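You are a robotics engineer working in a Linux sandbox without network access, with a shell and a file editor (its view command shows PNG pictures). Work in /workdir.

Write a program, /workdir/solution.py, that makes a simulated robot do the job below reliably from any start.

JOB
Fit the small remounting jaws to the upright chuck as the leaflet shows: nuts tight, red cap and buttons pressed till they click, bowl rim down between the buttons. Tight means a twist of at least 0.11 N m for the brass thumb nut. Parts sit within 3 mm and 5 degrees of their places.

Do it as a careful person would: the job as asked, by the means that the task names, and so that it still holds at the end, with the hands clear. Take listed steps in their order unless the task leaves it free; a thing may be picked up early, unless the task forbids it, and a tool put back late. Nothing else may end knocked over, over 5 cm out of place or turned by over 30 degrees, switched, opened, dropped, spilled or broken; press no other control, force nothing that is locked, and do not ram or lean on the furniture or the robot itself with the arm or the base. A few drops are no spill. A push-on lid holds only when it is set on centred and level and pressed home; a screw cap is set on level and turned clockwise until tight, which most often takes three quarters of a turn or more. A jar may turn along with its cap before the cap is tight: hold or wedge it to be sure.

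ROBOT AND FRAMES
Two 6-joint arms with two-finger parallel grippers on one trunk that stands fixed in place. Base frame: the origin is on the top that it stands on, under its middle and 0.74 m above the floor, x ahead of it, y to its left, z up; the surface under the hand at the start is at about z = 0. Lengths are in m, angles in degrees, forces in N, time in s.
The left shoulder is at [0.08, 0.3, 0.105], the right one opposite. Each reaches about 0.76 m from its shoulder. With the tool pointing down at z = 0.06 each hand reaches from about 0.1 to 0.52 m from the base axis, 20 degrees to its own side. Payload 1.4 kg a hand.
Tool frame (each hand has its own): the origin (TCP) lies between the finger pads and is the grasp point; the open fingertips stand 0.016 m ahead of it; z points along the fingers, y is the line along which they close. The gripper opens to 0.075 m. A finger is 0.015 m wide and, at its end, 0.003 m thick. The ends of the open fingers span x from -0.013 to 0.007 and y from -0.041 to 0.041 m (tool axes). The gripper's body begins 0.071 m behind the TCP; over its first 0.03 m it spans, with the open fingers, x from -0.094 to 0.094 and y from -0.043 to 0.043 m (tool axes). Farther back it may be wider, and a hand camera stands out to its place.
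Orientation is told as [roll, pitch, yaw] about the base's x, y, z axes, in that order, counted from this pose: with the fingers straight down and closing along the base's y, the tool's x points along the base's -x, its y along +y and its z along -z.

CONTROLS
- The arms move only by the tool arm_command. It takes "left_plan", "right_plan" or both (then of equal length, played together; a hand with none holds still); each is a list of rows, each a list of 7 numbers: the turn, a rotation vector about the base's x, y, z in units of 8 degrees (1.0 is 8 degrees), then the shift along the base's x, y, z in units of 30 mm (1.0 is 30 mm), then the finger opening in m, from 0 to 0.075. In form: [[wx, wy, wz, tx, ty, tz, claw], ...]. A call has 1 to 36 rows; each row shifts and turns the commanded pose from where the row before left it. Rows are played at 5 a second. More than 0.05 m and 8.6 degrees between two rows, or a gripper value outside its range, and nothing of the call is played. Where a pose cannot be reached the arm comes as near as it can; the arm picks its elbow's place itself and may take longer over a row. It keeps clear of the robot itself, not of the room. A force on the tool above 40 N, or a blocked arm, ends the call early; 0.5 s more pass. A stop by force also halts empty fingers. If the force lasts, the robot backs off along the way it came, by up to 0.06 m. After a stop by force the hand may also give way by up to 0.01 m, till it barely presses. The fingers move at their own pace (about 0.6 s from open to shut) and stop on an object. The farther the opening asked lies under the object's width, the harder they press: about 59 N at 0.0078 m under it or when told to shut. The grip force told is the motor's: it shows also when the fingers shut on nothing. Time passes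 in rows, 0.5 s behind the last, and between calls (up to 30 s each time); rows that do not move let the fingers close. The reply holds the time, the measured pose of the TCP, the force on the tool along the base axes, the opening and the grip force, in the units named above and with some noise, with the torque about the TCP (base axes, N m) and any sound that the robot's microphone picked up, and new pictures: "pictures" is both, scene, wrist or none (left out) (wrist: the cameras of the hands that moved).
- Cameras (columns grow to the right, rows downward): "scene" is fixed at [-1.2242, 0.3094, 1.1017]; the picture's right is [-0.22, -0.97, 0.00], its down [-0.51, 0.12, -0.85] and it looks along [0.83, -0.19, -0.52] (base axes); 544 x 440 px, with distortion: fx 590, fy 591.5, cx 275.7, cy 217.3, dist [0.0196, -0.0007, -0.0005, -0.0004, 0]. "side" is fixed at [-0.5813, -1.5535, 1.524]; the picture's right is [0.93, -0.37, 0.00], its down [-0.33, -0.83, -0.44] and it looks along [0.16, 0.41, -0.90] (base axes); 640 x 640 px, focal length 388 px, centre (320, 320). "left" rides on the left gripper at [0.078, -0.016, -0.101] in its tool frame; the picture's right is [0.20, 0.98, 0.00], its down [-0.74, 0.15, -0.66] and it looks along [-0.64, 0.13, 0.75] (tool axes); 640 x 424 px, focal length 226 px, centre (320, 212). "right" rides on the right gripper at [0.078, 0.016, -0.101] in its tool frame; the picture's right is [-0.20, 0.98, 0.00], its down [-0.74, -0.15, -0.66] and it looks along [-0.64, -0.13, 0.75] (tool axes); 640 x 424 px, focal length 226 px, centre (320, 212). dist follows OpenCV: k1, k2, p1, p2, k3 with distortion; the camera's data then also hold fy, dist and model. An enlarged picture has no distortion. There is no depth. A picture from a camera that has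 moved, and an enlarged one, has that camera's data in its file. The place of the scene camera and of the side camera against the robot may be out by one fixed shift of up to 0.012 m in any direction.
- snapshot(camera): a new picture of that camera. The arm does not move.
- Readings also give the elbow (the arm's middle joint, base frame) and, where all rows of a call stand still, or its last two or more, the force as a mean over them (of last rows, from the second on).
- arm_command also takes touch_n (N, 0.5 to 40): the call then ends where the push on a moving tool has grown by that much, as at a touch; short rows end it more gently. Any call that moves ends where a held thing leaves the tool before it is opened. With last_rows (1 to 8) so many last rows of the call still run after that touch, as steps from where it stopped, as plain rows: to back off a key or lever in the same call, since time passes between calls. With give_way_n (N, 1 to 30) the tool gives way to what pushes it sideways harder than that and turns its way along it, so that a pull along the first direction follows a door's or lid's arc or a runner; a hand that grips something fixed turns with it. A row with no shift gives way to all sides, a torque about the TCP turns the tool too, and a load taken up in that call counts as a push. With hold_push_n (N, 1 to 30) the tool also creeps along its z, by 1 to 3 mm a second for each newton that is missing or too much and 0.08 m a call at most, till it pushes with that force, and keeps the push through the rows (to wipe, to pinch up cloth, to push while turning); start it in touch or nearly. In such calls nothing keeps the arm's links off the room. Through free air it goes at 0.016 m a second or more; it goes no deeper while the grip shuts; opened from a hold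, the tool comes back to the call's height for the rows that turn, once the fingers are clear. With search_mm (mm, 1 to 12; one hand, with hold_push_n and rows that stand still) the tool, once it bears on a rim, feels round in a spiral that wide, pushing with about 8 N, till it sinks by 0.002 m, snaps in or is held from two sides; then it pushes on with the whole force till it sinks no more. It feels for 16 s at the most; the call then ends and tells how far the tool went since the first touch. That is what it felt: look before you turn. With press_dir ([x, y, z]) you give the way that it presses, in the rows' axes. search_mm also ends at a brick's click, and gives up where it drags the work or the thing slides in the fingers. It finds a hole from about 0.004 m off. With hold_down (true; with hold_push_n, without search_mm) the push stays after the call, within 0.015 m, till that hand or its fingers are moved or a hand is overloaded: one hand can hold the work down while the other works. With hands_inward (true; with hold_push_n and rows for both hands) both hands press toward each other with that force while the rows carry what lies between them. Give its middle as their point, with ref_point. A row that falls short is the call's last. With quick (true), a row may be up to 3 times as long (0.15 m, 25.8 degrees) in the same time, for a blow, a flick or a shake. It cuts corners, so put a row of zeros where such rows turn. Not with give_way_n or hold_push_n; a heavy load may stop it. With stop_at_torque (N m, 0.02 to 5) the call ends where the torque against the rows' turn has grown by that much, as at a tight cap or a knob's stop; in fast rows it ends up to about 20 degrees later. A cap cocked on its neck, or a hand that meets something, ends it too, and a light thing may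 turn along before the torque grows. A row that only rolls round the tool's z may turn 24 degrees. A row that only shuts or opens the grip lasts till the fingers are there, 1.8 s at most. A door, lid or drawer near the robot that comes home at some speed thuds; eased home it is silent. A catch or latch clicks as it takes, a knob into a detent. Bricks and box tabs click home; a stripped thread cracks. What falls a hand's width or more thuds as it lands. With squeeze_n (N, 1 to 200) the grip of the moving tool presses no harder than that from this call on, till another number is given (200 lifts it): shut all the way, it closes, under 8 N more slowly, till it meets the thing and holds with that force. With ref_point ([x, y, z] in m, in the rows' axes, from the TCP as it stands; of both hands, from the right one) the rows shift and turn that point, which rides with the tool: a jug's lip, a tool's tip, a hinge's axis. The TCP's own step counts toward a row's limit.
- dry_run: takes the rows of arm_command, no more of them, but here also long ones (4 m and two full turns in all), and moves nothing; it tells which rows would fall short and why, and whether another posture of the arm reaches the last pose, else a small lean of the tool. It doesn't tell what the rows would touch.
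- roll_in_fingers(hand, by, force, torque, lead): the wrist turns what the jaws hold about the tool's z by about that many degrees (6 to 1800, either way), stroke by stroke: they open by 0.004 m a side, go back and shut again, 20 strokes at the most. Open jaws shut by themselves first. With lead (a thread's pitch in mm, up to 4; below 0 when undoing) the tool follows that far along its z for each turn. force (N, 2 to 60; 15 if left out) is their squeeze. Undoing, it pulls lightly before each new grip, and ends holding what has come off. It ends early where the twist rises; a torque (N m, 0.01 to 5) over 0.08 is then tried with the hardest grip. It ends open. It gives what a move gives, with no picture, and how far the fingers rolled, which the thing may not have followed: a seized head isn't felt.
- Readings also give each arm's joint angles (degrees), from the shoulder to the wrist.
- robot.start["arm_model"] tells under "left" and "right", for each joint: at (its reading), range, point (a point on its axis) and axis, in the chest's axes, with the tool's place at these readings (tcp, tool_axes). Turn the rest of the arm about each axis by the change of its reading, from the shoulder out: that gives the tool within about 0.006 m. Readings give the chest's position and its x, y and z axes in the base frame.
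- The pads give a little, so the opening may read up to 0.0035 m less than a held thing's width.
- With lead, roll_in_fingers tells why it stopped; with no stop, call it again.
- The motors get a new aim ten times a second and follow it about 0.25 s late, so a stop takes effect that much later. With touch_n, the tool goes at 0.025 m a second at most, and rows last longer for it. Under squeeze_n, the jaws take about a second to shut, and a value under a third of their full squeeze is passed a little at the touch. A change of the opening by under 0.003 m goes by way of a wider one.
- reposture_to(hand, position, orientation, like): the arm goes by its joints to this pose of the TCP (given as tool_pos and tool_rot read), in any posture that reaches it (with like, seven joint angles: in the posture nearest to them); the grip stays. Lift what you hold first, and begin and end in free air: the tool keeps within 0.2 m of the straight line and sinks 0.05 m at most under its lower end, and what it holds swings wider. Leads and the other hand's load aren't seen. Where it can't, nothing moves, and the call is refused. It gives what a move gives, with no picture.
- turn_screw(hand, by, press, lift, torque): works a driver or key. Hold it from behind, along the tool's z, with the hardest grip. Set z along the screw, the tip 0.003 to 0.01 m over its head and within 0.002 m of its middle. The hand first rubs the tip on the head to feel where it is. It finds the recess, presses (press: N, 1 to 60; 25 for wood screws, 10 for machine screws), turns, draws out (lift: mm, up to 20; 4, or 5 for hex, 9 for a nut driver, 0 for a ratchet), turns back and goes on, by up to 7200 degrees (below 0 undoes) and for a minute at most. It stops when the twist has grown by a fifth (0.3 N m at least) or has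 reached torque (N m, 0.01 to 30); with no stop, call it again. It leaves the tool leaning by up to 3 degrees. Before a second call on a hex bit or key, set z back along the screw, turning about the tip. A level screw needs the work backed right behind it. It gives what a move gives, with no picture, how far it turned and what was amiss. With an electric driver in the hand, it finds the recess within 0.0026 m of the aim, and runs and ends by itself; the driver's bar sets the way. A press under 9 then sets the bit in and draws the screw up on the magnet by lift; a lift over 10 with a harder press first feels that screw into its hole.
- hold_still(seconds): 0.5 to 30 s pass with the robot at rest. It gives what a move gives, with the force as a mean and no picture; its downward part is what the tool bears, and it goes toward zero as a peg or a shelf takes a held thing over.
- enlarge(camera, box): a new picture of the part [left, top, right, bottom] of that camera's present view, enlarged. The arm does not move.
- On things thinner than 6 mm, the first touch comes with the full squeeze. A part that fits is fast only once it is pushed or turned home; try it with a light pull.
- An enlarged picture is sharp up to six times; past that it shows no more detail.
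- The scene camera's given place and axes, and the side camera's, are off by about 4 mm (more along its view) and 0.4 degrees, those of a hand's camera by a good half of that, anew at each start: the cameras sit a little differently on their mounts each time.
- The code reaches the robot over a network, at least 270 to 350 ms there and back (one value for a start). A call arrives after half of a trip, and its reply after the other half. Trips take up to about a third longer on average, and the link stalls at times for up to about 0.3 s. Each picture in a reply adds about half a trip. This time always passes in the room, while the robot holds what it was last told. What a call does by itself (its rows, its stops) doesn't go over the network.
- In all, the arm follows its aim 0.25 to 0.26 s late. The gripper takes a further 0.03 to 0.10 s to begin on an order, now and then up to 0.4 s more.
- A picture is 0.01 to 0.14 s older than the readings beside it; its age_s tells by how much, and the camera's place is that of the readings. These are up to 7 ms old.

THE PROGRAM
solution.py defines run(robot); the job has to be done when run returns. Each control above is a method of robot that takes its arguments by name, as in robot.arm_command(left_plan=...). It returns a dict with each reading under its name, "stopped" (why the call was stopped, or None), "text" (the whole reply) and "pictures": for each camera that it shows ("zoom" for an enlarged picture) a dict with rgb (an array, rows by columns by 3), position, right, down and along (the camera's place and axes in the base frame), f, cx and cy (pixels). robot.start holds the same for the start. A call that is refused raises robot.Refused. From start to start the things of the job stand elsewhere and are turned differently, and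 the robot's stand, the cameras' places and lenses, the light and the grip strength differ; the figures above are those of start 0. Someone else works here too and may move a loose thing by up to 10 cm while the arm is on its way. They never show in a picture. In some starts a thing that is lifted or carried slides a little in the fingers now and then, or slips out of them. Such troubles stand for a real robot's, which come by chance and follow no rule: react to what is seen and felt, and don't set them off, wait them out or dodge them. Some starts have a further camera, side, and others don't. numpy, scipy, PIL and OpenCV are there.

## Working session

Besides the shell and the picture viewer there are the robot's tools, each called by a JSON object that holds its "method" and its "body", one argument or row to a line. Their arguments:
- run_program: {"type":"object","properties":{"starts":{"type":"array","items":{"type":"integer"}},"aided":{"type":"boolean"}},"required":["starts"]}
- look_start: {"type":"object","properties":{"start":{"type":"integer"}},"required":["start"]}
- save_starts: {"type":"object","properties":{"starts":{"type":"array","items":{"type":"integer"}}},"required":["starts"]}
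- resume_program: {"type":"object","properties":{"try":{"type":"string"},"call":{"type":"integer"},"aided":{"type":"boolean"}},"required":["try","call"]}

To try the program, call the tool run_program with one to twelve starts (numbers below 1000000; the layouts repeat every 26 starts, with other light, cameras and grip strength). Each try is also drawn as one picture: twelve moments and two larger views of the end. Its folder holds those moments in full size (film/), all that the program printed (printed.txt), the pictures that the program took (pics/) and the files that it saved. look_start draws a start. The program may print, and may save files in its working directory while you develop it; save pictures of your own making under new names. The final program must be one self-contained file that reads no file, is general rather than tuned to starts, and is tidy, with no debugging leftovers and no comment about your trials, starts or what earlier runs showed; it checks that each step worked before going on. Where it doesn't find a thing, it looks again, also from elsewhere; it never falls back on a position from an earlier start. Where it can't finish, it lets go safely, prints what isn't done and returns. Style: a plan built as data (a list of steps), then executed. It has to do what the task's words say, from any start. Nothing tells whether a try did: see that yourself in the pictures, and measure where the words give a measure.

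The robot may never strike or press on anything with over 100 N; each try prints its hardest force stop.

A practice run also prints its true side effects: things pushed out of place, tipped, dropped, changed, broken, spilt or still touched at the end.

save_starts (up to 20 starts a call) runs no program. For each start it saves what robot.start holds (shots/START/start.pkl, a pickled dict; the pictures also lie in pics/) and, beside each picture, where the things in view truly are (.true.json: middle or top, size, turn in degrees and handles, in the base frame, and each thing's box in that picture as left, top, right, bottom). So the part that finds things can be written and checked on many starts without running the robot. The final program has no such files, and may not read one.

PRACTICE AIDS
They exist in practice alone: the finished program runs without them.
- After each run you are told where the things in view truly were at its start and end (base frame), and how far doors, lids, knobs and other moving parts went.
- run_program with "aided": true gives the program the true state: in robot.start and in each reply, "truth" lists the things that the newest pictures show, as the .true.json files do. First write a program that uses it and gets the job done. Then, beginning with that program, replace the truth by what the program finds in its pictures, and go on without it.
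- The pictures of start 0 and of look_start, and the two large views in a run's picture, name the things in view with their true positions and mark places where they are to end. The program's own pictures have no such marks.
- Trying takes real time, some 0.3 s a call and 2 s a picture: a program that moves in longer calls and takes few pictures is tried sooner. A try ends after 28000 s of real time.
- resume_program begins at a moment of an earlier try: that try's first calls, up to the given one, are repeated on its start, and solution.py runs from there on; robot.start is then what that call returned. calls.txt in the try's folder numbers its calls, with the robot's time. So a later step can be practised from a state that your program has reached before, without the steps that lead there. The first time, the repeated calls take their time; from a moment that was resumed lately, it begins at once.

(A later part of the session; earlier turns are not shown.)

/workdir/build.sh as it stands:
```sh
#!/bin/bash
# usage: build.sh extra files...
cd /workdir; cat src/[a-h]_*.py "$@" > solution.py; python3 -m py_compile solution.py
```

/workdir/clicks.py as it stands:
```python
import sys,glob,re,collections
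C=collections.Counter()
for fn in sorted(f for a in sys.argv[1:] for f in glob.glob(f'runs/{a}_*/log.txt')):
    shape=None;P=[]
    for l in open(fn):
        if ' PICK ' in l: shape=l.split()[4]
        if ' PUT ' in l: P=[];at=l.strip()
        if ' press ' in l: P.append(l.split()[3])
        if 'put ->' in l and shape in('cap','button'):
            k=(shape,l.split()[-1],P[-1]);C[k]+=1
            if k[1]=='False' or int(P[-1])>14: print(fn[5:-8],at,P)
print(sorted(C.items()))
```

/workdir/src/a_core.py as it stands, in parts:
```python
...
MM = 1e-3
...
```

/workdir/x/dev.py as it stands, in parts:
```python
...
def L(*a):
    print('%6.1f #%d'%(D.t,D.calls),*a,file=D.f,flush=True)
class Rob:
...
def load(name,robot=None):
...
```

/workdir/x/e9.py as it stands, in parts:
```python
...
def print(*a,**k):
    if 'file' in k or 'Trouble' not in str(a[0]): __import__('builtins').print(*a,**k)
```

```bash
cd /workdir && ls runs | tail -20; for r in 044_start128 044_start143; do echo == $r; grep -n -B7 -A3 "pop" runs/$r*/log.txt | cut -c1-330; done
```

```text
042_start118
042_start119
042_start120
042_start121
042_start122
042_start123
043_start13
043_start20
044_start124
044_start125
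044_start126
044_start127
044_start128
044_start129
044_start130
044_start131
044_start132
044_start133
044_start143
044_start169
== 044_start128
585-1198.2 #593   aim tip [ 0.38 -0.15 16.53] lean 0.4
586-1202.7 #595   press 3 F [2.24, 1.17, 3.93] off [-0.58  0.34  0.64 -0.19 -0.11]
587-1204.8 #596   press 9 F [-0.22, -0.09, 8.13] off [-0.33 -0.21  0.38  0.39 -0.75]
588-1206.7 #597   press 14 F [0.85, 0.7, 12.42] off [-0.29 -0.08  0.56 -0.14 -1.36]
589-1208.7 #598   press 20 F [-0.15, 0.41, 18.11] off [-0.29 -0.08 -0.15 -0.26 -2.37]
590-1210.8 #599    << ['heard: snap']
591-1210.8 #599   press 27 F [0.05, 0.13, 22.54] off [-0.96  0.92 -3.15 -1.12 -7.43]
592:1212.8 #600    << ['heard: pop']
593-1216.4 #602   put -> True
594-1216.4 #603   look r chuck True q0.71 n496 [ 0.04 -0.11  0.07  0.31 -0.42 -0.21]
595-1216.4 #603   measure button True q0.98 n43 [-0.04 -0.21 -0.03  0.47  0.26 -0.16]
== 044_start143
591-1271.5 #609   hold True q0.75 n18 [-0.    0.    0.11  0.04 -0.1  -0.01] op 0.0165
592-1271.5 #609   look l chuck True q0.74 n816 [-0.08  0.01 -0.13 -1.13 -0.94 -0.08]
593-1271.5 #609   measure quarter True q0.83 n99 [-0.01 -0.03  0.15  0.02  0.2   0.02]
594-1271.5 #609   aim tip [ 0.06 -0.18 15.6 ] lean 0.2
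595-1275.9 #611   press 3 F [2.42, -2.18, 5.41] off [ 0.24  0.37  0.5  -0.22 -0.13]
596-1277.8 #612    << ['heard: snap']
597-1277.8 #612   press 9 F [0.79, -0.78, 9.3] off [ 0.2   0.28  0.69  0.6  -0.7 ]
598:1279.2 #613    << ['heard: pop']
599-1282.6 #615   put -> True
600-1282.6 #616   look l chuck True q0.72 n838 [ 0.08  0.02  0.16  1.18  0.58 -0.15]
601-1282.6 #616   measure button True q0.98 n43 [ 0.31  0.06 -0.24  0.2  -0.16  1.38]
```

```bash
cd /workdir && for r in 026_start13 028_start18 028_start24 028_start28 028_start41 037_start108 042_start119 042_start121; do echo == $r; grep -h -B7 -A4 "pop" runs/$r/log.txt | grep -v "look \|hold \|steer" | cut -c1-130; done; ls runs/044_start143 | grep -v jpg | head -30
```

```text
== 026_start13
1345.2 #689   measure quarter True q0.78 n58 [-0.   -0.   -0.04  0.05  0.   -0.  ]
1345.2 #689   aim tip [-0.08  0.26 12.63] lean 0.1
1349.3 #691   press 3 F [1.29, -1.99, 5.62] off [-0.12  0.17 -0.48 -0.78 -0.3 ]
1350.9 #692   press 9 F [1.15, -1.35, 10.17] off [-0.22  0.09 -0.05 -0.77 -0.9 ]
1352.4 #693   press 14 F [0.87, -1.16, 13.66] off [-0.04  0.07  0.12 -0.66 -1.31]
1354.0 #694    << ['heard: snap']
1354.0 #694   press 20 F [0.74, -0.34, 18.35] off [-0.1   0.36  0.02 -0.62 -1.98]
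1355.5 #695    << ['heard: pop']
1359.5 #697   put -> True
1359.5 #698   measure button True q1.00 n44 [-0.05 -0.15  0.14 -0.01 -0.06  0.05]
1359.5 #698   confirm button True [-30.4  73.9  12.4] lean 0.1
== 028_start18
1075.4 #591   measure quarter True q0.90 n120 [0.01 0.   0.05 0.   0.03 0.03]
1075.4 #591   aim tip [-0.02 -0.11 10.09] lean 0.1
1079.3 #593   press 3 F [1.64, -1.48, 1.27] off [-0.    0.11  0.69 -0.3  -0.64]
1081.1 #594    << ['heard: snap']
1081.1 #594   press 9 F [-0.35, -0.15, 6.89] off [ 0.18  0.2  -0.34 -0.64 -1.86]
1082.5 #595    << ['heard: pop']
1085.4 #597   put -> True
1085.4 #598   measure button True q1.00 n44 [ 0.27  0.11  0.24  0.44  0.32 -0.33]
1085.4 #598   confirm button True [ 31.3 -73.9  11.8] lean 0.3
== 028_start24
1258.3 #663   measure quarter True q0.81 n122 [ 0.03  0.01 -0.05 -0.08 -0.04 -0.  ]
1258.3 #663   aim tip [-0.07 -0.09 14.8 ] lean 0.2
1262.5 #665   press 3 F [1.02, 0.19, 1.95] off [ 0.03 -0.39  0.94 -0.61  4.62]
1264.1 #666   press 7 F [1.5, 0.6, 4.94] off [-0.31  0.11  0.97 -0.14 -0.88]
1265.5 #667   press 9 F [1.38, 0.83, 8.83] off [-0.35  0.2   0.83 -0.21 -1.4 ]
1267.2 #668    << ['heard: snap']
1267.2 #668   press 14 F [0.38, 0.7, 12.08] off [-0.43  0.38  0.27 -0.6  -2.23]
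1268.8 #669    << ['heard: pop']
1271.9 #671   put -> True
1271.9 #672   measure button True q1.00 n44 [-0.15  0.5  -0.25  0.39  0.3  -0.09]
1271.9 #672   confirm button True [ 74.3 -31.1  12.2] lean 0.8
== 028_start28
1038.8 #521   aim tip [ 0.13 -0.14 16.68] lean 0.4
1040.8 #523   measure quarter True q0.85 n77 [-0.    0.02  0.02 -0.03  0.    0.04]
1040.8 #523   aim tip [ 0.35  0.31 16.7 ] lean 0.5
1044.8 #525    << ['heard: snap']
1044.8 #525   press 3 F [1.7, 0.38, 2.42] off [ 0.22  0.18  0.44 -0.07 -0.22]
1047.4 #527    << ['heard: pop']
1049.1 #528   put -> True
1049.1 #529   measure button True q0.89 n39 [ 0.23  0.17  0.2  -0.29  0.15 -0.01]
1049.1 #529   confirm button True [-30.4 -73.8  12.2] lean 0.4
== 028_start41
1268.4 #663   aim tip [ 0.57 -0.96 10.26] lean 0.8
1270.5 #665   measure quarter True q0.93 n132 [-0.03  0.03  0.07  0.1   0.02 -0.01]
1270.5 #665   aim tip [-0.28 -0.08  9.63] lean 1.0
1274.8 #667    << ['heard: snap']
1274.8 #667   press 3 F [2.0, -1.76, 4.14] off [ 0.54  0.06  0.64 -0.4  -1.07]
1275.9 #668    << ['heard: pop']
1279.1 #670   put -> True
1279.1 #671   measure button True q0.95 n42 [-0.24  0.22  0.05  0.06 -0.08  0.17]
1279.1 #671   confirm button True [30.3 74.1 12.3] lean 0.5
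== 037_start108
1357.0 #660   aim tip [ 0.37 -0.93 18.36] lean 0.2
1359.3 #662   measure quarter True q0.91 n91 [-0.02  0.03 -0.06 -0.04  0.    0.05]
1359.3 #662   aim tip [ 0.02 -0.27 17.5 ] lean 0.2
1364.0 #664    << ['heard: snap']
1364.0 #664   press 3 F [1.53, -4.78, 4.63] off [-0.87  0.11 -0.01 -0.28 -0.7 ]
1365.2 #665    << ['heard: pop']
1368.8 #667   put -> True
1368.8 #668   measure button True q1.00 n44 [-0.14 -0.01 -0.24 -0.22  0.07 -0.1 ]
1368.8 #668   confirm button True [-73.9  30.8  12.1] lean 0.5
== 042_start119
1070.5 #538   aim tip [ 0.27 -0.35 17.01] lean 0.4
1074.6 #540   press 3 F [0.64, 0.63, 1.62] off [ 0.08 -0.38  0.14 -0.07  3.92]
1076.3 #541   press 7 F [-0.34, 0.46, 4.74] off [-0.02 -0.28  0.04  0.18 -0.5 ]
1077.7 #542   press 9 F [-0.97, 0.08, 5.99] off [-0.02 -0.28  0.14 -0.24 -0.7 ]
1079.4 #543   press 14 F [-0.11, 0.29, 11.24] off [-0.02 -0.18  0.12 -0.14 -1.12]
1081.2 #544    << ['heard: snap']
1081.2 #544   press 20 F [-0.17, 0.11, 17.68] off [-0.11 -0.08 -0.   -0.59 -1.82]
1082.6 #545    << ['heard: pop']
1085.9 #547   put -> True
1085.9 #548   measure button True q1.00 n44 [-0.16 -0.06  0.1   0.09  0.21 -0.05]
1085.9 #548   confirm button True [ 30.8 -73.9  12.3] lean 0.1
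--
1146.4 #581   measure quarter True q0.87 n122 [-0.02  0.02 -0.11  0.   -0.05 -0.02]
1146.4 #581   aim tip [ 0.01  0.13 15.26] lean 0.6
1150.8 #583   press 3 F [2.12, 0.77, 3.91] off [-0.07  0.06  0.25  0.32 -0.01]
1152.8 #584   press 9 F [0.44, 0.81, 6.27] off [-0.2   0.1   0.25 -0.27 -0.81]
1154.7 #585   press 14 F [0.74, 0.51, 10.65] off [-0.25  0.18  0.13 -0.41 -1.42]
1156.7 #586    << ['heard: snap']
1156.7 #586   press 20 F [0.68, 0.4, 17.62] off [-0.43  0.3  -0.79 -0.89 -2.43]
1158.6 #587    << ['heard: pop']
1162.1 #589   put -> True
1162.1 #590   measure button True q1.00 n44 [ 0.08  0.   -0.16  0.22  0.23  0.1 ]
1162.1 #590   confirm button True [ 74.6 -30.4  12.1] lean 0.3
== 042_start121
1067.0 #540   measure quarter True q0.70 n60 [ 0.02 -0.    0.    0.06  0.01  0.04]
1067.0 #540   aim tip [ 0.07  0.26 13.53] lean 0.9
1071.1 #542   press 3 F [1.24, 0.17, 2.99] off [-0.4   0.03  0.17 -0.46  1.41]
1072.8 #543    << ['heard: snap']
1072.8 #543   press 9 F [2.29, 0.56, 10.49] off [-0.4   0.03  0.19 -0.76  0.01]
1073.8 #544    << ['heard: pop']
1077.3 #546   put -> True
1077.3 #547   measure button True q0.93 n40 [-0.3  -0.32 -0.03  0.07 -0.1   0.28]
1077.3 #547   confirm button True [-30.8 -74.   12.5] lean 0.3
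--
1279.5 #673   measure quarter True q0.85 n80 [-0.02 -0.01 -0.05  0.02 -0.01  0.  ]
1279.5 #673   aim tip [ 0.86 -1.23 19.27] lean 1.2
1283.7 #675   press 3 F [1.95, -2.49, 4.49] off [ 0.93 -0.36 -0.11 -0.36 -0.46]
1285.7 #676   press 9 F [1.71, -1.87, 9.26] off [ 1.18 -0.82  0.15 -0.29 -1.27]
1287.5 #677   press 14 F [-1.22, 2.51, 10.82] off [ 1.26 -0.26 -0.09 -0.25 -1.86]
1289.6 #678    << ['heard: snap']
1289.6 #678   press 20 F [1.29, -0.97, 18.69] off [ 1.41 -0.36 -0.07  0.4  -2.71]
1291.4 #679    << ['heard: pop']
1294.9 #681   put -> True
1294.9 #682   measure button True q0.98 n43 [-0.03  0.05  0.02 -0.3  -0.12 -0.01]
1294.9 #682   confirm button True [-30.7  73.8  12.3] lean 0.5
calls.txt
film
film.png
log.txt
pick0218.pkl
pics
printed.txt
solution.py
step_bowl_656.pkl
step_button_493.pkl
step_cap_12.pkl
step_nut_141.pkl
step_quarter_37.pkl
step_tighten_247.pkl
trouble0218.pkl
```

```bash
cd /workdir && python3 clicks.py 037 042 044 | cut -c1-200; grep -h "heard" runs/04[24]_*/log.txt | sed 's/.*<<//' | sort | uniq -c | sort -rn | cut -c1-200 | head -20
```

```text
037_start110 76.5 #19 PUT right [343. -57.  65.] ['3', '9', '14', '20']
042_start119 1059.3 #531 PUT right [ 381. -236.   85.] ['3', '7', '9', '14', '20']
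042_start119 1136.8 #576 PUT right [ 426. -192.   85.] ['3', '9', '14', '20']
042_start121 1233.9 #636 PUT left [332. -88.  85.] ['3', '3', '3', '9', '14', '20']
044_start128 1188.8 #588 PUT right [ 425. -193.   84.] ['3', '9', '14', '20', '27']
[(('button', 'True', '14'), 1), (('button', 'True', '20'), 3), (('button', 'True', '27'), 1), (('button', 'True', '3'), 234), (('button', 'True', '7'), 7), (('button', 'True', '9'), 26), (('cap', 'Tru
    208  ['heard: snap']
      6  ['heard: pop']
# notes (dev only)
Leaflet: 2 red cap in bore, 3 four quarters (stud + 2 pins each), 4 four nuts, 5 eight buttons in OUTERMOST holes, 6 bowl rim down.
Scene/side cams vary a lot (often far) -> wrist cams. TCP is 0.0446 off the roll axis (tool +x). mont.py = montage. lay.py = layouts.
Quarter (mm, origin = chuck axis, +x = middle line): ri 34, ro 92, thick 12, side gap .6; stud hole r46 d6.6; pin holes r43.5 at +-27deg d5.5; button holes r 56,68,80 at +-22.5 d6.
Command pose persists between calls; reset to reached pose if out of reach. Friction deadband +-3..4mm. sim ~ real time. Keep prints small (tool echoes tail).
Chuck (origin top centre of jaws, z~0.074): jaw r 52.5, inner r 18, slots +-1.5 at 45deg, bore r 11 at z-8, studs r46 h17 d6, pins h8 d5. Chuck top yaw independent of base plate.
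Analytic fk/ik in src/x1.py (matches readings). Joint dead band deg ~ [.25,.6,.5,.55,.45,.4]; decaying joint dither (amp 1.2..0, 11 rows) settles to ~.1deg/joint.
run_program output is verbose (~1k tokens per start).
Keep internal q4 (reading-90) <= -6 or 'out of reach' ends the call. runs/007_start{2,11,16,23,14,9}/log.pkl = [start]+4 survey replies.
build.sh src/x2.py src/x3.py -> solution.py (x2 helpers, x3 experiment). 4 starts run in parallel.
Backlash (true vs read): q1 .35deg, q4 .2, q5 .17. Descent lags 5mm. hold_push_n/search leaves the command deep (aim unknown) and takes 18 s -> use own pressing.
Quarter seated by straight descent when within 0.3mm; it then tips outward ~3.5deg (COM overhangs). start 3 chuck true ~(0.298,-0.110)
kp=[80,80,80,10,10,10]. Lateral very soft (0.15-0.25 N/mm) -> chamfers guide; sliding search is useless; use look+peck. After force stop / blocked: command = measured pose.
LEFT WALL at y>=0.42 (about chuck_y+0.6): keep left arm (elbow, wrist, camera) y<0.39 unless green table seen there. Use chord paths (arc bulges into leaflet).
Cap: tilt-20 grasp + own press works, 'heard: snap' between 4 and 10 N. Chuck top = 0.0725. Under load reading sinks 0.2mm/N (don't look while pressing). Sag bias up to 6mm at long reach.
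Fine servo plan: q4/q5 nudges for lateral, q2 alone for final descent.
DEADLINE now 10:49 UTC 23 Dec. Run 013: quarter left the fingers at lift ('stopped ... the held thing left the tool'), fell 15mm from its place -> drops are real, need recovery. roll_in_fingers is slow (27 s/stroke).
Chuck typ. (0.35,-0.15) or (0.35,-0.05). tints vs table green (logR/G, logB/G, logG): quarter(.33,-.03,.4) board(.48,-.22,-.1) bowl(.52,-.37,.08) plate(.03,.33,-.5) dark(.21,.19,-.85) cap(1.3,.05,-.7) nut(.47,-.84,.15)
```

```bash
cd /workdir && sed -n 608,617p runs/044_start143/calls.txt | cut -c1-400; echo; sed -n 594,603p runs/044_start128/calls.txt | cut -c1-400; ls x; cat src/a_core.py | sed -n 1,181p
```

```text
608 1271.5 s arm_command
609 1272.0 s enlarge
610 1274.2 s arm_command
611 1275.9 s arm_command
612 1277.8 s arm_command
613 1279.2 s arm_command
614 1280.5 s arm_command
615 1282.6 s arm_command
616 1283.1 s enlarge
617 1284.1 s dry_run

594 1200.8 s arm_command
595 1202.7 s arm_command
596 1204.8 s arm_command
597 1206.7 s arm_command
598 1208.7 s arm_command
599 1210.8 s arm_command
600 1212.8 s arm_command
601 1214.4 s arm_command
602 1216.4 s arm_command
603 1216.9 s enlarge
dev.py
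e1.py
e10.py
e2.py
e3.py
e4.py
e5.py
e6.py
e7.py
e8.py
e9.py
survey.py
"""Fit the small remounting jaws to the upright chuck, as the leaflet shows.

Everything is found with the two wrist cameras: the known shapes of the parts are
fitted to the edges in the pictures. The same fits tell where the hand truly is,
which the soft arms' own readings do not.
"""
import contextlib
import itertools
import re
from collections import namedtuple

import cv2
import numpy as np
from scipy import ndimage
from scipy.linalg import block_diag
from scipy.optimize import linear_sum_assignment
from scipy.spatial import ConvexHull
from scipy.spatial.transform import Rotation

MM = 1e-3
DEG = np.pi / 180
HANDS = ("left", "right")


# ---------------------------------------------------------------- poses

def shift(x=0.0, y=0.0, z=0.0):
    T = np.eye(4)
    T[:3, 3] = x, y, z
    return T


def turn(axis, angle):
    c, s = np.cos(angle), np.sin(angle)
    j, k = (axis + 1) % 3, (axis + 2) % 3
    T = np.eye(4) + np.zeros(np.shape(angle) + (1, 1))
    T[..., j, j] = T[..., k, k] = c
    T[..., k, j], T[..., j, k] = s, -s
    return T


def level(x, y, z, yaw=0.0):
    return shift(x, y, z) @ turn(2, yaw)


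def twist(v):
    """The pose made of a rotation vector v[:3] and a shift v[3:]."""
    T = shift(*v[3:])
    T[:3, :3] = cv2.Rodrigues(np.array(v[:3], float))[0]
    return T


def inv(T):
    U = np.eye(4)
    U[:3, :3] = T[:3, :3].T
    U[:3, 3] = -T[:3, :3].T @ T[:3, 3]
    return U


def carry(T, points):
    """The points as moved by one pose, or by each of many."""
    points = np.asarray(points)
    return points @ np.swapaxes(T[..., :3, :3], -1, -2) + (T[..., None, :3, 3] if T.ndim > 2 else T[:3, 3])


def gap(A, B):
    """The turn and the shift, in base axes, that take pose A to pose B."""
    spin = Rotation.from_matrix(B[:3, :3] @ A[:3, :3].T).as_rotvec()
    return np.r_[spin, B[:3, 3] - A[:3, 3]]


def moved(T, v):
    """Pose T turned by v[:3] about its own origin and shifted by v[3:], in base axes."""
    U = T.copy()
    U[:3, :3] = twist(v)[:3, :3] @ T[:3, :3]
    U[:3, 3] += v[3:]
    return U


def raised(T, height):
    return shift(z=height) @ T


def heading(T):
    return np.arctan2(T[1, 0], T[0, 0])


def lean(T):
    return np.arccos(np.clip(T[2, 2], -1, 1))


def apart(a, b):
    return np.linalg.norm((a - b)[..., :2], axis=-1)


def sizes(turns, shifts):
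    """Three turns in degrees and three shifts in mm as one vector."""
    return np.r_[np.ones(3) * turns * DEG, np.ones(3) * shifts * MM]


def lever(arm):
    """Maps a turn and a shift at one point to those at the point that lies this far from it."""
    M = np.eye(6)
    M[3:, :3] = np.cross(np.eye(3), arm).T
    return M


def unit(v):
    v = np.asarray(v, float)
    return v / np.maximum(np.linalg.norm(v, axis=-1, keepdims=True), 1e-12)


norm = np.linalg.norm
DOWN = np.diag([-1.0, 1.0, -1.0, 1.0])


# ---------------------------------------------------------------- the arm's links

SHOULDER_OUT, UPPER_ARM, FOREARM, WRIST_DROP = 0.02, 0.264, (0.245, 0.06), 0.074
WRIST_TO_TOOL = shift(-0.044, 0, -0.1663) @ DOWN
JOINT_AXES = (2, 1, 1, 1, 0, 2)
LINKS = (np.eye(4), shift(SHOULDER_OUT), shift(z=UPPER_ARM), shift(FOREARM[0], 0, FOREARM[1]),
         shift(z=-WRIST_DROP), np.eye(4))
JOINT_LOW = np.array([-140, -80, -61, -170, -80, -114]) * DEG
JOINT_HIGH = np.array([140, 110, 78, -5, 80, 114]) * DEG
PARKED = np.array([0, -10, -45, -50, 0, 0]) * DEG


def joint_frames(foot, q):
    T, frames = shift(*foot), []
    for link, axis, angle in zip(LINKS, JOINT_AXES, np.moveaxis(q, -1, 0)):
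        T = T @ link @ turn(axis, angle)
        frames.append(T)
    return frames


def tool_pose(foot, q):
    return joint_frames(foot, q)[-1] @ WRIST_TO_TOOL


def jacobian(foot, q):
    """Turn and shift of the tool (base axes) for each joint's turn."""
    frames = joint_frames(foot, q)
    tcp = (frames[-1] @ WRIST_TO_TOOL)[:3, 3]
    axes = np.array([T[:3, axis] for T, axis in zip(frames, JOINT_AXES)])
    return np.c_[axes, np.cross(axes, tcp - np.array([T[:3, 3] for T in frames]))].T


def joint_angles(foot, T):
    """The elbow-up joint angles for one tool pose or many. Too far a pose gives a straight elbow."""
    W = T @ inv(WRIST_TO_TOOL)
    x, y, z = np.moveaxis(W[..., :3, 3] - foot, -1, 0)
    swing = np.arctan2(y, x)
    c, s = np.cos(swing)[..., None], np.sin(swing)[..., None]
    ahead, aside = c * W[..., 0, :3] + s * W[..., 1, :3], c * W[..., 1, :3] - s * W[..., 0, :3]
    pitch = np.arctan2(ahead[..., 2], W[..., 2, 2])
    r = np.hypot(x, y) - SHOULDER_OUT + WRIST_DROP * np.sin(pitch)
    z = z + WRIST_DROP * np.cos(pitch)
    a, b = UPPER_ARM, np.hypot(*FOREARM)
    bend = np.arccos(np.clip((r * r + z * z - a * a - b * b) / (2 * a * b), -1, 1))
    shoulder = np.arctan2(r, z) - np.arctan2(b * np.sin(bend), a + b * np.cos(bend))
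    elbow = bend - np.arctan2(*FOREARM)
    return np.stack([swing, shoulder, elbow, pitch - shoulder - elbow, -np.arcsin(np.clip(aside[..., 2], -1, 1)),
                     np.arctan2(aside[..., 0], aside[..., 1])], axis=-1)


def joint_room(q):
    """How far the joint that is nearest to its end still is from it."""
    return np.minimum(q - JOINT_LOW, JOINT_HIGH - q).min(-1)


def nominal_camera(hand):
    side = 1 if hand == "right" else -1
    along = unit([-0.6433, -0.1327 * side, 0.754])
    right = np.array([-0.202 * side, 0.9794, 0])
    right = unit(right - along * (right @ along))
    T = shift(0.0786, 0.016 * side, -0.1)
    T[:3, :3] = np.c_[right, np.cross(along, right), along]
    return T
```

```bash
cd /workdir && cat > x/e11.py <<'EOF'
def run(robot):
    R=Rob(robot);s=robot.start
    name='left' if s['left_opening']<.03 else 'right'
    p0=np.array(s[name+'_tool_pos'])
    def show(tag,r): L(tag,(np.array(r[name+'_tool_pos'])-p0)/MM,r[name+'_tool_rot'],'F',r.get(name+'_mean force',r[name+'_force']),'op',r[name+'_opening'])
    show('start',s);L(s['text'][-300:])
    def go(dz,claw=0):
        show('dz %g'%dz,R.arm_command(**{name+'_plan':[[0,0,0,0,0,dz/30,claw]]+[[0,0,0,0,0,0,claw]]*2},pictures='none'))
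    go(0)
    for i in range(7): go(-4)
    for i in range(16): go(3)
EOF
./build.sh x/dev.py x/e11.py
```

```text
(no output)
```

{"method": "resume_program", "body": {
  "try": "044_start143",
  "call": 613
}}

```text
start 143: the program ran to its end; ended at 1315 s after 24 calls; force stops 0; side effects: rj button3 is still touched; picture: runs/045_start143/film.png
truly, at the start (base frame, m): small plywood quarter middle [0.146, -0.188, 0.006], turned 4.0 degrees; small plywood quarter middle [0.299, -0.244, 0.006], turned -96.0 degrees; small plywood quarter middle [0.401, -0.26, 0.006], turned -90.0 degrees; small plywood quarter middle [0.368, 0.193, 0.006], turned -87.0 degrees; rough ash bowl middle [0.504, 0.3, 0.032], turned -96.0 degrees; red dust cap middle [0.238, 0.105, 0.023], turned -85.0 degrees; brass thumb nut middle [0.162, 0.279, 0.025], turned -64.0 degrees; black jaw button middle [0.224, 0.272, 0.021], turned -85.0 degrees; black jaw button middle [0.266, 0.276, 0.021], turned -85.0 degrees; brass thumb nut middle [0.186, 0.227, 0.025], turned -85.0 degrees; black jaw button middle [0.227, 0.23, 0.021], turned -85.0 degrees; black jaw button middle [0.269, 0.234, 0.021], turned -85.0 degrees; brass thumb nut middle [0.176, 0.184, 0.025], turned 116.0 degrees; black jaw button middle [0.231, 0.189, 0.021], turned -85.0 degrees; black jaw button middle [0.273, 0.192, 0.021], turned -85.0 degrees; brass thumb nut middle [0.192, 0.143, 0.025], turned -85.0 degrees
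truly, at the end (base frame, m): small plywood quarter middle [0.248, -0.002, 0.078], turned 0.0 degrees; small plywood quarter middle [0.248, -0.118, 0.078], turned -180.0 degrees; small plywood quarter middle [0.19, -0.06, 0.078], turned 90.0 degrees; small plywood quarter middle [0.306, -0.06, 0.078], turned -90.0 degrees; rough ash bowl middle [0.504, 0.3, 0.032], turned -96.0 degrees; red dust cap middle [0.248, -0.06, 0.069], turned -101.0 degrees; brass thumb nut middle [0.248, -0.014, 0.091], turned -116.0 degrees; black jaw button middle [0.22, 0.274, 0.021], turned -85.0 degrees; black jaw button middle [0.262, 0.277, 0.021], turned -85.0 degrees; brass thumb nut middle [0.202, -0.06, 0.091], turned -140.0 degrees; black jaw button middle [0.279, 0.014, 0.087], turned -124.0 degrees; black jaw button middle [0.322, -0.03, 0.108], turned -124.0 degrees; brass thumb nut middle [0.294, -0.06, 0.091], turned 107.0 degrees; black jaw button middle [0.174, -0.091, 0.087], turned -124.0 degrees; black jaw button middle [0.218, -0.134, 0.087], turned -125.0 degrees; brass thumb nut middle [0.248, -0.106, 0.091], turned -94.0 degrees
```

```bash
cd /workdir && cut -c1-200 runs/045_start143/log.txt | head -50
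```

```text
   0.0 #0 start [0. 0. 0.] [0.5, -9.5, -52.1] F [1.1, -1.2, 0.9] op 0.0161
   0.0 #0 ight_finger_force: 0.1
right_joint angles: [0.3, -9.8, 0.0, 44.8, 38.2, 88.7, 2.1]
right_elbow: [0.033, -0.3007, 0.3655]
left joints allow a turn about the tool's z of: [120.0, -120.0]
chest position: [-0.0001, 0.0001, 0.105]
chest axes: [[1.0, 0.0, 0.0], [0.0, 1.0, 0.0], [0.0, 0.0, 1.0]]
heard: pop
1280.7 #1 dz 0 [ 0.2  0.2 -0.1] [0.5, -9.5, -52.0] F [0.29, -0.3, 0.39] op 0.0161
1282.2 #2 dz -4 [ 0.  -0.2 -1.6] [0.5, -9.5, -52.1] F [0.69, -0.18, 1.89] op 0.0161
1283.7 #3 dz -4 [-0.2 -0.2 -1.8] [0.5, -9.7, -52.1] F [2.33, -1.9, 5.93] op 0.0161
1285.2 #4 dz -4 [ 0.1  0.1 -2.1] [0.5, -10.2, -52.0] F [1.88, -1.89, 7.37] op 0.0161
1286.7 #5 dz -4 [ 0.   0.2 -2.1] [0.5, -10.2, -52.0] F [1.39, -1.3, 9.35] op 0.0161
1288.2 #6    << ['heard: snap']
1288.2 #6 dz -4 [-0.1  0.4 -2.4] [0.5, -10.9, -52.0] F [1.1, -1.47, 9.29] op 0.0161
1289.7 #7 dz -4 [ 0.   0.3 -2.8] [0.5, -11.2, -52.0] F [1.52, -1.26, 12.05] op 0.0161
1291.2 #8 dz -4 [ 0.1  0.5 -3. ] [0.5, -11.6, -52.0] F [0.57, -0.08, 13.16] op 0.0161
1292.6 #9 dz 3 [-0.1  0.4 -2.9] [0.5, -11.6, -52.0] F [-0.22, 0.56, 9.83] op 0.0161
1294.1 #10 dz 3 [-0.1  0.3 -2.8] [0.5, -11.6, -52.0] F [-1.25, 1.62, 7.88] op 0.0161
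1295.6 #11    << ['heard: pop']
1295.6 #11 dz 3 [ 0.2  0.5 -2.6] [0.5, -11.6, -52.0] F [-2.39, 2.67, 6.69] op 0.0161
1297.1 #12 dz 3 [ 0.3  0.5 -2.4] [0.5, -11.4, -52.0] F [-2.64, 3.31, 4.15] op 0.0161
1298.6 #13 dz 3 [ 0.2  0.2 -2. ] [0.5, -10.9, -52.0] F [-2.14, 3.0, 3.47] op 0.0161
1300.0 #14 dz 3 [ 0.3  0.3 -1.8] [0.4, -10.9, -52.0] F [-2.66, 3.05, 1.52] op 0.0161
1301.5 #15 dz 3 [ 0.1  0.  -1.6] [0.4, -10.6, -52.0] F [-2.19, 2.98, 0.47] op 0.0161
1303.0 #16    << ['heard: snap']
1303.0 #16 dz 3 [ 0.2  0.1 -1.5] [0.4, -10.4, -52.0] F [-2.13, 2.75, -1.86] op 0.0161
1304.5 #17    << ['heard: pop']
1304.5 #17 dz 3 [ 0.1 -0.1  0.2] [0.4, -10.2, -52.0] F [-1.86, 2.13, -1.14] op 0.0161
1306.0 #18 dz 3 [0.5 0.2 1.4] [0.4, -9.8, -52.0] F [-2.13, 2.69, -1.41] op 0.0161
1307.5 #19 dz 3 [0.5 0.2 2.8] [0.4, -9.8, -52.0] F [-1.57, 2.01, -0.97] op 0.0161
1309.1 #20 dz 3 [-0.1 -0.1  6.9] [0.4, -9.9, -52.0] F [-1.57, 2.31, -1.34] op 0.0161
1310.5 #21 dz 3 [ 0.3 -0.1 10.9] [0.4, -10.1, -52.1] F [-2.06, 2.83, -1.58] op 0.0161
1312.0 #22 dz 3 [ 0.5  0.1 13.2] [0.4, -10.0, -52.0] F [-2.09, 2.21, -1.77] op 0.0161
1313.5 #23 dz 3 [ 0.6 -0.1 16.1] [0.4, -10.1, -52.0] F [-2.27, 2.52, -1.07] op 0.0161
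1315.1 #24 dz 3 [ 0.4 -0.3 18.6] [0.4, -10.0, -52.1] F [-2.11, 2.66, -1.63] op 0.0161
```

```bash
cd /workdir && f=$(ls shots/0/*.true.json shots/0/pics/*.true.json 2>/dev/null | head -1); echo $f; python3 -c "
import json,sys
d=json.load(open('$f'));print(type(d));print(json.dumps(d)[:900])"; grep -h "confirm button" runs/04[24]_*/log.txt | awk '{print $(NF-2)}' | tr -d ']' | sort | uniq -c; grep -n "BUTTON\b" src/b_shapes.py | head; grep -n -A14 "^def gripper" src/b_shapes.py; grep -n -A12 "^BUTTON = \|^CAP = " src/b_shapes.py | head -40
```

```text
shots/0/pics/000_left.true.json
<class 'dict'>
{"time_s": 0.0, "things": [{"name": "small plywood quarter", "centre": [0.195, -0.218, 0.006], "size": [0.129, 0.068, 0.012], "yaw": 64.0, "tilt": 0, "foot_top_z": [0.0, 0.012]}, {"name": "small plywood quarter", "centre": [0.458, -0.229, 0.006], "size": [0.129, 0.068, 0.012], "yaw": -166.0, "tilt": 0, "foot_top_z": [0.0, 0.012]}, {"name": "small plywood quarter", "centre": [0.37, -0.392, 0.006], "size": [0.129, 0.068, 0.012], "yaw": -125.0, "tilt": 0, "foot_top_z": [0.0, 0.012]}, {"name": "small plywood quarter", "centre": [0.467, -0.008, 0.006], "size": [0.129, 0.068, 0.012], "yaw": -83.0, "tilt": 0, "foot_top_z": [0.0, 0.012], "box": [0, 117, 96, 183]}, {"name": "rough ash bowl", "centre": [0.49, 0.256, 0.032], "size": [0.14, 0.14, 0.063], "yaw": -92.0, "tilt": 0, "foot_top_z": [0.0, 0.063], "box": [215, 147, 339, 260]}, {"name": "red dust cap", "centre": [0.314, 0.051, 0.023], "size"
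     14 
      1 11.1
      1 11.2
      1 11.4
      1 11.5
      1 11.6
      5 11.7
      5 11.8
     12 11.9
     29 12.1
     26 12.2
     26 12.3
     31 12.4
     13 12.5
      7 12.6
      7 12.7
      3 12.8
      1 13.5
201:QUARTER, CHUCK, BUTTON = quarter_shape(), chuck_shape(), button_shape()
230:def gripper(opening):
231-    return [Thing(FINGERS[side], shift(y=side * opening / 2)) for side in (1, -1)] + [Thing(PALM, np.eye(4))]
232-
233-
234-def hand_points(opening):
235-    """Points all over the fingers, the palm, the camera and the wrist, with some room round them."""
236-    finger = np.vstack([np.linspace(FINGER_TIP, FINGER_WAIST, 4).reshape(-1, 3),
237-                        np.linspace(FINGER_WAIST, FINGER_ROOT, 5).reshape(-1, 3)])
238-    finger = np.linspace(finger[::2], finger[1::2], 4).reshape(-1, 3) * MM + [0, opening / 2, 0]
239-    across = np.linspace(-42, 42, 7)
240-    return np.vstack([finger, finger * [1, -1, 1], box(np.linspace(-102, 18, 7), (-54, 0, 54), [-60]),
241-                      box([101], across, [-81]), box([117], across, [-102]),
242-                      box((-100, 12), (-50, 50), (-130, -240))])
243-
244-
```

```bash
cd /workdir && sed -n 150,230p src/b_shapes.py; cat > x/e11.py <<'EOF'
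def run(robot):
    R=Rob(robot);s=robot.start
    name='left' if s['left_opening']<.03 else 'right'
    p0=np.array(s[name+'_tool_pos'])
    def show(tag,r): L(tag,(np.array(r[name+'_tool_pos'])-p0)/MM,r[name+'_tool_rot'],'F',r.get(name+'_mean force',r[name+'_force']),'M',r[name+'_moment'],'op',r[name+'_opening'])
    show('start',s);L(s['text'][-30:])
    def go(dz,claw=0):
        show('dz %g'%dz,R.arm_command(**{name+'_plan':[[0,0,0,0,0,dz/30,claw]]+[[0,0,0,0,0,0,claw]]*2},pictures='none'))
    go(0)
    for i in range(14): go(3)
EOF
./build.sh x/dev.py x/e11.py; grep -n "snap" -A1 runs/044_start143/log.txt | tail -32 | cut -c1-140
```

```text
    marks += [arc_edge(OUTER, PLY, LIGHT, 40, span=43 * DEG), arc_edge(INNER, PLY, DARK, 16, span=41 * DEG)]
    for side in (1, -1):
        along, inward = unit([1, side, 0]), unit([1, -side, 0])
        start = inward * 0.64 * MM + [0, 0, PLY]
        marks.append(line_edge(start + along * 36 * MM, start + along * 90 * MM, inward, LIGHT, 18))
    solids = [Solid(wedge((INNER, OUTER), (0, PLY), a * DEG, 15 * DEG)) for a in (-29.5, 0, 29.5)]
    return Shape("quarter", solids, marks, (0.31, -0.02, 0.4))


def chuck_shape():
    marks = [arc_edge(11.05 * MM, -BORE_DEPTH, ANY, 24)]
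    solids = [Solid(lathe([(52, -64), (52, -9)], sides=16))]
    for angle in np.arange(4) * 90 * DEG:
        marks += [arc_edge(52.5 * MM, 0, ANY, 22, middle=angle, span=42 * DEG),
                  arc_edge(18 * MM, 0, ANY, 8, middle=angle, span=36 * DEG)]
        along, across = ring(1, 0, np.array([45, 135]) * DEG + angle)
        for side in (1, -1):
            start = across * side * 1.5 * MM
            marks.append(line_edge(start + along * 21 * MM, start + along * 50 * MM, across, ANY, 7))
            solids += [Solid(wedge((19 * MM, 52 * MM), (-BORE_DEPTH, 0), angle + side * 22 * DEG, 22 * DEG)),
                       Solid(lathe([(2.5, 0), (2.5, 7), (1.5, 8)], polar(PIN_RADIUS, angle + side * PIN_ANGLE), 8))]
        stud = lathe([(2.9, 0.4), (2.9, 17.7), (1.9, STUD_HEIGHT / MM)], polar(STUD_RADIUS, angle), 16)
        solids.append(Solid(stud, LIGHT, 16))
    return Shape("chuck", solids, marks, BLACK_TINT)


def button_shape():
    head = [(9, 0), (9, 13.5), (8.67, 14.75), (7.75, 15.67), (6.5, 16)]
    return Shape("button", [Solid(lathe(head), DARK, 44, 4), Solid(lathe([(2.8, -10), (2.8, 0)], sides=16), ANY, 20)],
                 tint=BLACK_TINT)


def nut_shape():
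    marks = [arc_edge(3.3 * MM, 14 * MM, DARK, 20), arc_edge(10.3 * MM, 14 * MM, ANY, 30),
             arc_edge(3.3 * MM, 0, DARK, 20), arc_edge(6.65 * MM, 0, ANY, 30)]
    return Shape("nut", [Solid(lathe([(10.3, 4.2), (10.8, 5), (10.8, 13), (10.3, 14)]), YELLOW, 44, 4),
                         Solid(lathe([(6.65, 0), (6.65, 4.2)], sides=16))], marks, (0.47, -0.84, 0.15))


def cap_shape():
    return Shape("cap", [Solid(lathe([(14.9, 0), (14.9, 2.6)]), WARM, 48, 4),
                         Solid(lathe([(7, 3), (6.6, 16), (5.6, 17)]), ANY, 30, 4),
                         Solid(lathe([(10.5, -8), (10.5, 0)], sides=16))], tint=(1.3, 0.05, -0.7))


def bowl_shape():
    profile = [(70, 0), (70, 12), (69.1, 20), (66, 30), (59.7, 38), (52, 45), (43.4, 50), (32, 54)]
    return Shape("bowl", [Solid(lathe(profile), WARM, 110, 4), Solid(lathe([(22, 54), (22, 63)], sides=16))],
                 [arc_edge(22.1 * MM, 63 * MM, ANY, 50)], (0.52, -0.37, 0.08))


QUARTER, CHUCK, BUTTON = quarter_shape(), chuck_shape(), button_shape()
NUT, CAP, BOWL = nut_shape(), cap_shape(), bowl_shape()
BOARD = Shape("board", [Solid(box((-105, 105), (-63, 63), (0, BOARD_TOP / MM)), WARM, 150)], tint=(0.48, -0.22, -0.1))
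CHUCK_BASE = Shape("base", [Solid(lathe([(82, 0), (82, 10)], sides=16))])

# One finger's corners in mm, in tool axes, with y counted from its pad.
FINGER = np.array([[8.08, -0.75, 13.26], [-6.45, -0.13, 15.23], [-39.03, 1.36, -22.45],
                   [6.31, 3.69, 11.55], [6.26, 7.53, -10.46], [7.03, 17.98, -37.45]])
FINGER_TIP = [[7.5, -0.5, 14], [-7.2, -0.5, 15.4], [6, 3.6, 14], [-7.2, 3, 15.4]]
FINGER_WAIST = [[7, 0, -10], [-29, 0, -10], [6, 7.5, -10], [-29, 5, -10]]
FINGER_ROOT = [[7, 1, -62], [-74, 1, -62], [7, 28, -62], [-74, 28, -62]]


def finger_shape(side):
    mirror = np.array([1, side, 1]) * MM
    corners = FINGER * mirror
    spans = ((0, 1, [0, 0, -1], 5), (1, 2, [1, 0, 0], 16), (3, 4, [0, -side, 0], 12), (4, 5, [0, -side, 0], 12))
    marks = [line_edge(0.85 * corners[a] + 0.15 * corners[b], 0.15 * corners[a] + 0.85 * corners[b], inward, DARK, n)
             for a, b, inward, n in spans]
    end = corners[0] + [0, side * 1.6 * MM, 0]
    marks.append(line_edge(end - [0, 0.4 * MM, 0], end + [0, 0.4 * MM, 0], [0, 0, -1], DARK, 3))
    solids = [Solid(np.array(part) * mirror) for part in (FINGER_TIP + FINGER_WAIST, FINGER_WAIST + FINGER_ROOT)]
    return Shape("finger", solids, marks)


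FINGERS = {side: finger_shape(side) for side in (1, -1)}
PALM = Shape("palm", [Solid(box((-94, 7), (-48, 48), (-130, -60)))])


def gripper(opening):
70: 111.1 #33    << ['heard: snap']
71- 111.1 #33   press 14 F [-0.21, 0.69, 12.53] off [-0.27  0.05  0.08 -0.13 -1.88]
--
470:1095.1 #512    << ['heard: snap']
471-1095.1 #512   press 3 F [1.72, 2.11, 4.12] off [-0.41  0.5   0.34 -0.47 -0.12]
--
496:1137.0 #533    << ['heard: snap']
497-1137.0 #533   press 3 F [2.8, -2.91, 3.77] off [ 0.13 -0.05  0.53  0.01 -0.41]
--
527:1174.6 #555    << ['heard: snap']
528-1174.6 #555   press 3 F [0.98, -3.68, 5.75] off [ 0.14 -0.12  0.06 -0.18  0.02]
--
553:1210.4 #575    << ['heard: snap']
554-1210.4 #575   press 3 F [1.75, -3.52, 4.88] off [ 0.27 -0.12  0.36  0.44 -0.27]
--
574:1243.5 #593    << ['heard: snap']
575-1243.5 #593   press 3 F [1.53, -1.72, 5.3] off [0.21 0.57 0.48 0.34 0.61]
--
596:1277.8 #612    << ['heard: snap']
597-1277.8 #612   press 9 F [0.79, -0.78, 9.3] off [ 0.2   0.28  0.69  0.6  -0.7 ]
--
618:1311.0 #630    << ['heard: snap']
619-1311.0 #630   press 3 F [1.8, -2.07, 4.46] off [ 0.3   0.64 -0.04 -0.08  0.55]
--
649:1348.8 #652    << ['heard: snap']
650-1348.8 #652   press 3 F [0.42, -2.14, 4.95] off [-0.2  -0.16  0.33 -0.46  0.26]
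```

{"method": "resume_program", "body": {
  "try": "044_start143",
  "call": 593
}}

```text
start 143: the program ran to its end; ended at 1266 s after 15 calls; force stops 0; side effects: rj button2 is still touched; picture: runs/046_start143/film.png
truly, at the start (base frame, m): small plywood quarter middle [0.146, -0.188, 0.006], turned 4.0 degrees; small plywood quarter middle [0.299, -0.244, 0.006], turned -96.0 degrees; small plywood quarter middle [0.401, -0.26, 0.006], turned -90.0 degrees; small plywood quarter middle [0.368, 0.193, 0.006], turned -87.0 degrees; rough ash bowl middle [0.504, 0.3, 0.032], turned -96.0 degrees; red dust cap middle [0.238, 0.105, 0.023], turned -85.0 degrees; brass thumb nut middle [0.162, 0.279, 0.025], turned -64.0 degrees; black jaw button middle [0.224, 0.272, 0.021], turned -85.0 degrees; black jaw button middle [0.266, 0.276, 0.021], turned -85.0 degrees; brass thumb nut middle [0.186, 0.227, 0.025], turned -85.0 degrees; black jaw button middle [0.227, 0.23, 0.021], turned -85.0 degrees; black jaw button middle [0.269, 0.234, 0.021], turned -85.0 degrees; brass thumb nut middle [0.176, 0.184, 0.025], turned 116.0 degrees; black jaw button middle [0.231, 0.189, 0.021], turned -85.0 degrees; black jaw button middle [0.273, 0.192, 0.021], turned -85.0 degrees; brass thumb nut middle [0.192, 0.143, 0.025], turned -85.0 degrees
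truly, at the end (base frame, m): small plywood quarter middle [0.248, -0.002, 0.078], turned 0.0 degrees; small plywood quarter middle [0.248, -0.118, 0.078], turned -180.0 degrees; small plywood quarter middle [0.19, -0.06, 0.078], turned 90.0 degrees; small plywood quarter middle [0.306, -0.06, 0.078], turned -90.0 degrees; rough ash bowl middle [0.504, 0.3, 0.032], turned -96.0 degrees; red dust cap middle [0.248, -0.06, 0.069], turned -101.0 degrees; brass thumb nut middle [0.248, -0.014, 0.091], turned -116.0 degrees; black jaw button middle [0.222, 0.273, 0.021], turned -85.0 degrees; black jaw button middle [0.264, 0.277, 0.021], turned -85.0 degrees; brass thumb nut middle [0.202, -0.06, 0.091], turned -140.0 degrees; black jaw button middle [0.279, 0.012, 0.124], turned -124.0 degrees; black jaw button middle [0.267, 0.235, 0.021], turned -85.0 degrees; brass thumb nut middle [0.294, -0.06, 0.091], turned 107.0 degrees; black jaw button middle [0.174, -0.091, 0.087], turned -124.0 degrees; black jaw button middle [0.218, -0.134, 0.087], turned -125.0 degrees; brass thumb nut middle [0.248, -0.106, 0.091], turned -94.0 degrees
```

```bash
cd /workdir && cut -c1-200 runs/046_start143/log.txt | head -50
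```

```text
   0.0 #0 start [0. 0. 0.] [0.3, -2.3, -51.8] F [1.23, -1.82, 5.42] M [-0.01, 0.01, 0.0] op 0.0162
   0.0 #0 , [0.0, 0.0, 1.0]]
heard: snap
1245.0 #1 dz 0 [0. 0. 0.] [0.3, -2.3, -51.8] F [1.33, -1.37, 5.04] M [0.04, 0.01, 0.0] op 0.0162
1246.6 #2 dz 3 [0.1 0.1 0.1] [0.3, -2.3, -51.8] F [0.11, -0.43, 1.91] M [0.01, 0.04, 0.01] op 0.0162
1248.1 #3 dz 3 [0.1 0.2 0.2] [0.3, -2.3, -51.8] F [-0.38, 0.97, -0.13] M [-0.01, -0.01, 0.0] op 0.0162
1249.5 #4 dz 3 [0.1 0.2 0.2] [0.3, -2.2, -51.8] F [-1.5, 1.9, -2.19] M [-0.01, -0.03, 0.01] op 0.0162
1251.1 #5 dz 3 [-0.3  0.3  0.4] [0.3, -2.1, -51.8] F [-1.89, 2.6, -5.05] M [-0.05, -0.03, -0.01] op 0.0162
1252.6 #6 dz 3 [-0.4  0.3  0.8] [0.3, -1.9, -51.9] F [-2.11, 3.45, -6.68] M [-0.05, -0.03, 0.02] op 0.0162
1254.1 #7    << ['heard: pop']
1254.1 #7 dz 3 [ 0.2 -0.4  9.5] [0.3, -2.1, -51.9] F [-1.43, 1.92, -1.37] M [0.0, -0.04, -0.01] op 0.0162
1255.6 #8 dz 3 [ 0.6 -1.3 13.3] [0.3, -2.4, -51.9] F [-1.51, 1.85, -0.99] M [-0.01, 0.02, -0.03] op 0.0162
1257.0 #9 dz 3 [ 0.  -0.6 15.6] [0.3, -2.3, -51.9] F [-0.86, 1.45, -1.28] M [-0.02, -0.02, -0.01] op 0.0162
1258.6 #10 dz 3 [ 0.  -0.8 18.8] [0.3, -2.4, -51.9] F [-1.2, 1.73, -1.23] M [-0.01, -0.02, -0.03] op 0.0162
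1260.0 #11 dz 3 [ 0.8 -1.7 23.9] [0.3, -2.6, -51.9] F [-1.79, 1.78, -1.33] M [-0.04, -0.01, -0.02] op 0.0162
1261.5 #12 dz 3 [-0.1 -0.3 24.7] [0.3, -2.4, -51.9] F [-0.89, 1.79, -1.41] M [-0.02, 0.01, -0.01] op 0.0162
1263.1 #13 dz 3 [-0.3 -0.4 28. ] [0.3, -2.4, -51.9] F [-1.19, 2.11, -1.54] M [-0.02, -0.03, -0.02] op 0.0162
1264.5 #14 dz 3 [ 0.  -0.3 31.8] [0.3, -2.5, -51.9] F [-1.58, 1.89, -1.26] M [-0.01, 0.01, 0.04] op 0.0162
1266.0 #15 dz 3 [ 0.4 -1.4 36.6] [0.3, -2.9, -51.9] F [-1.63, 2.66, -1.43] M [-0.01, -0.03, 0.02] op 0.0162
```

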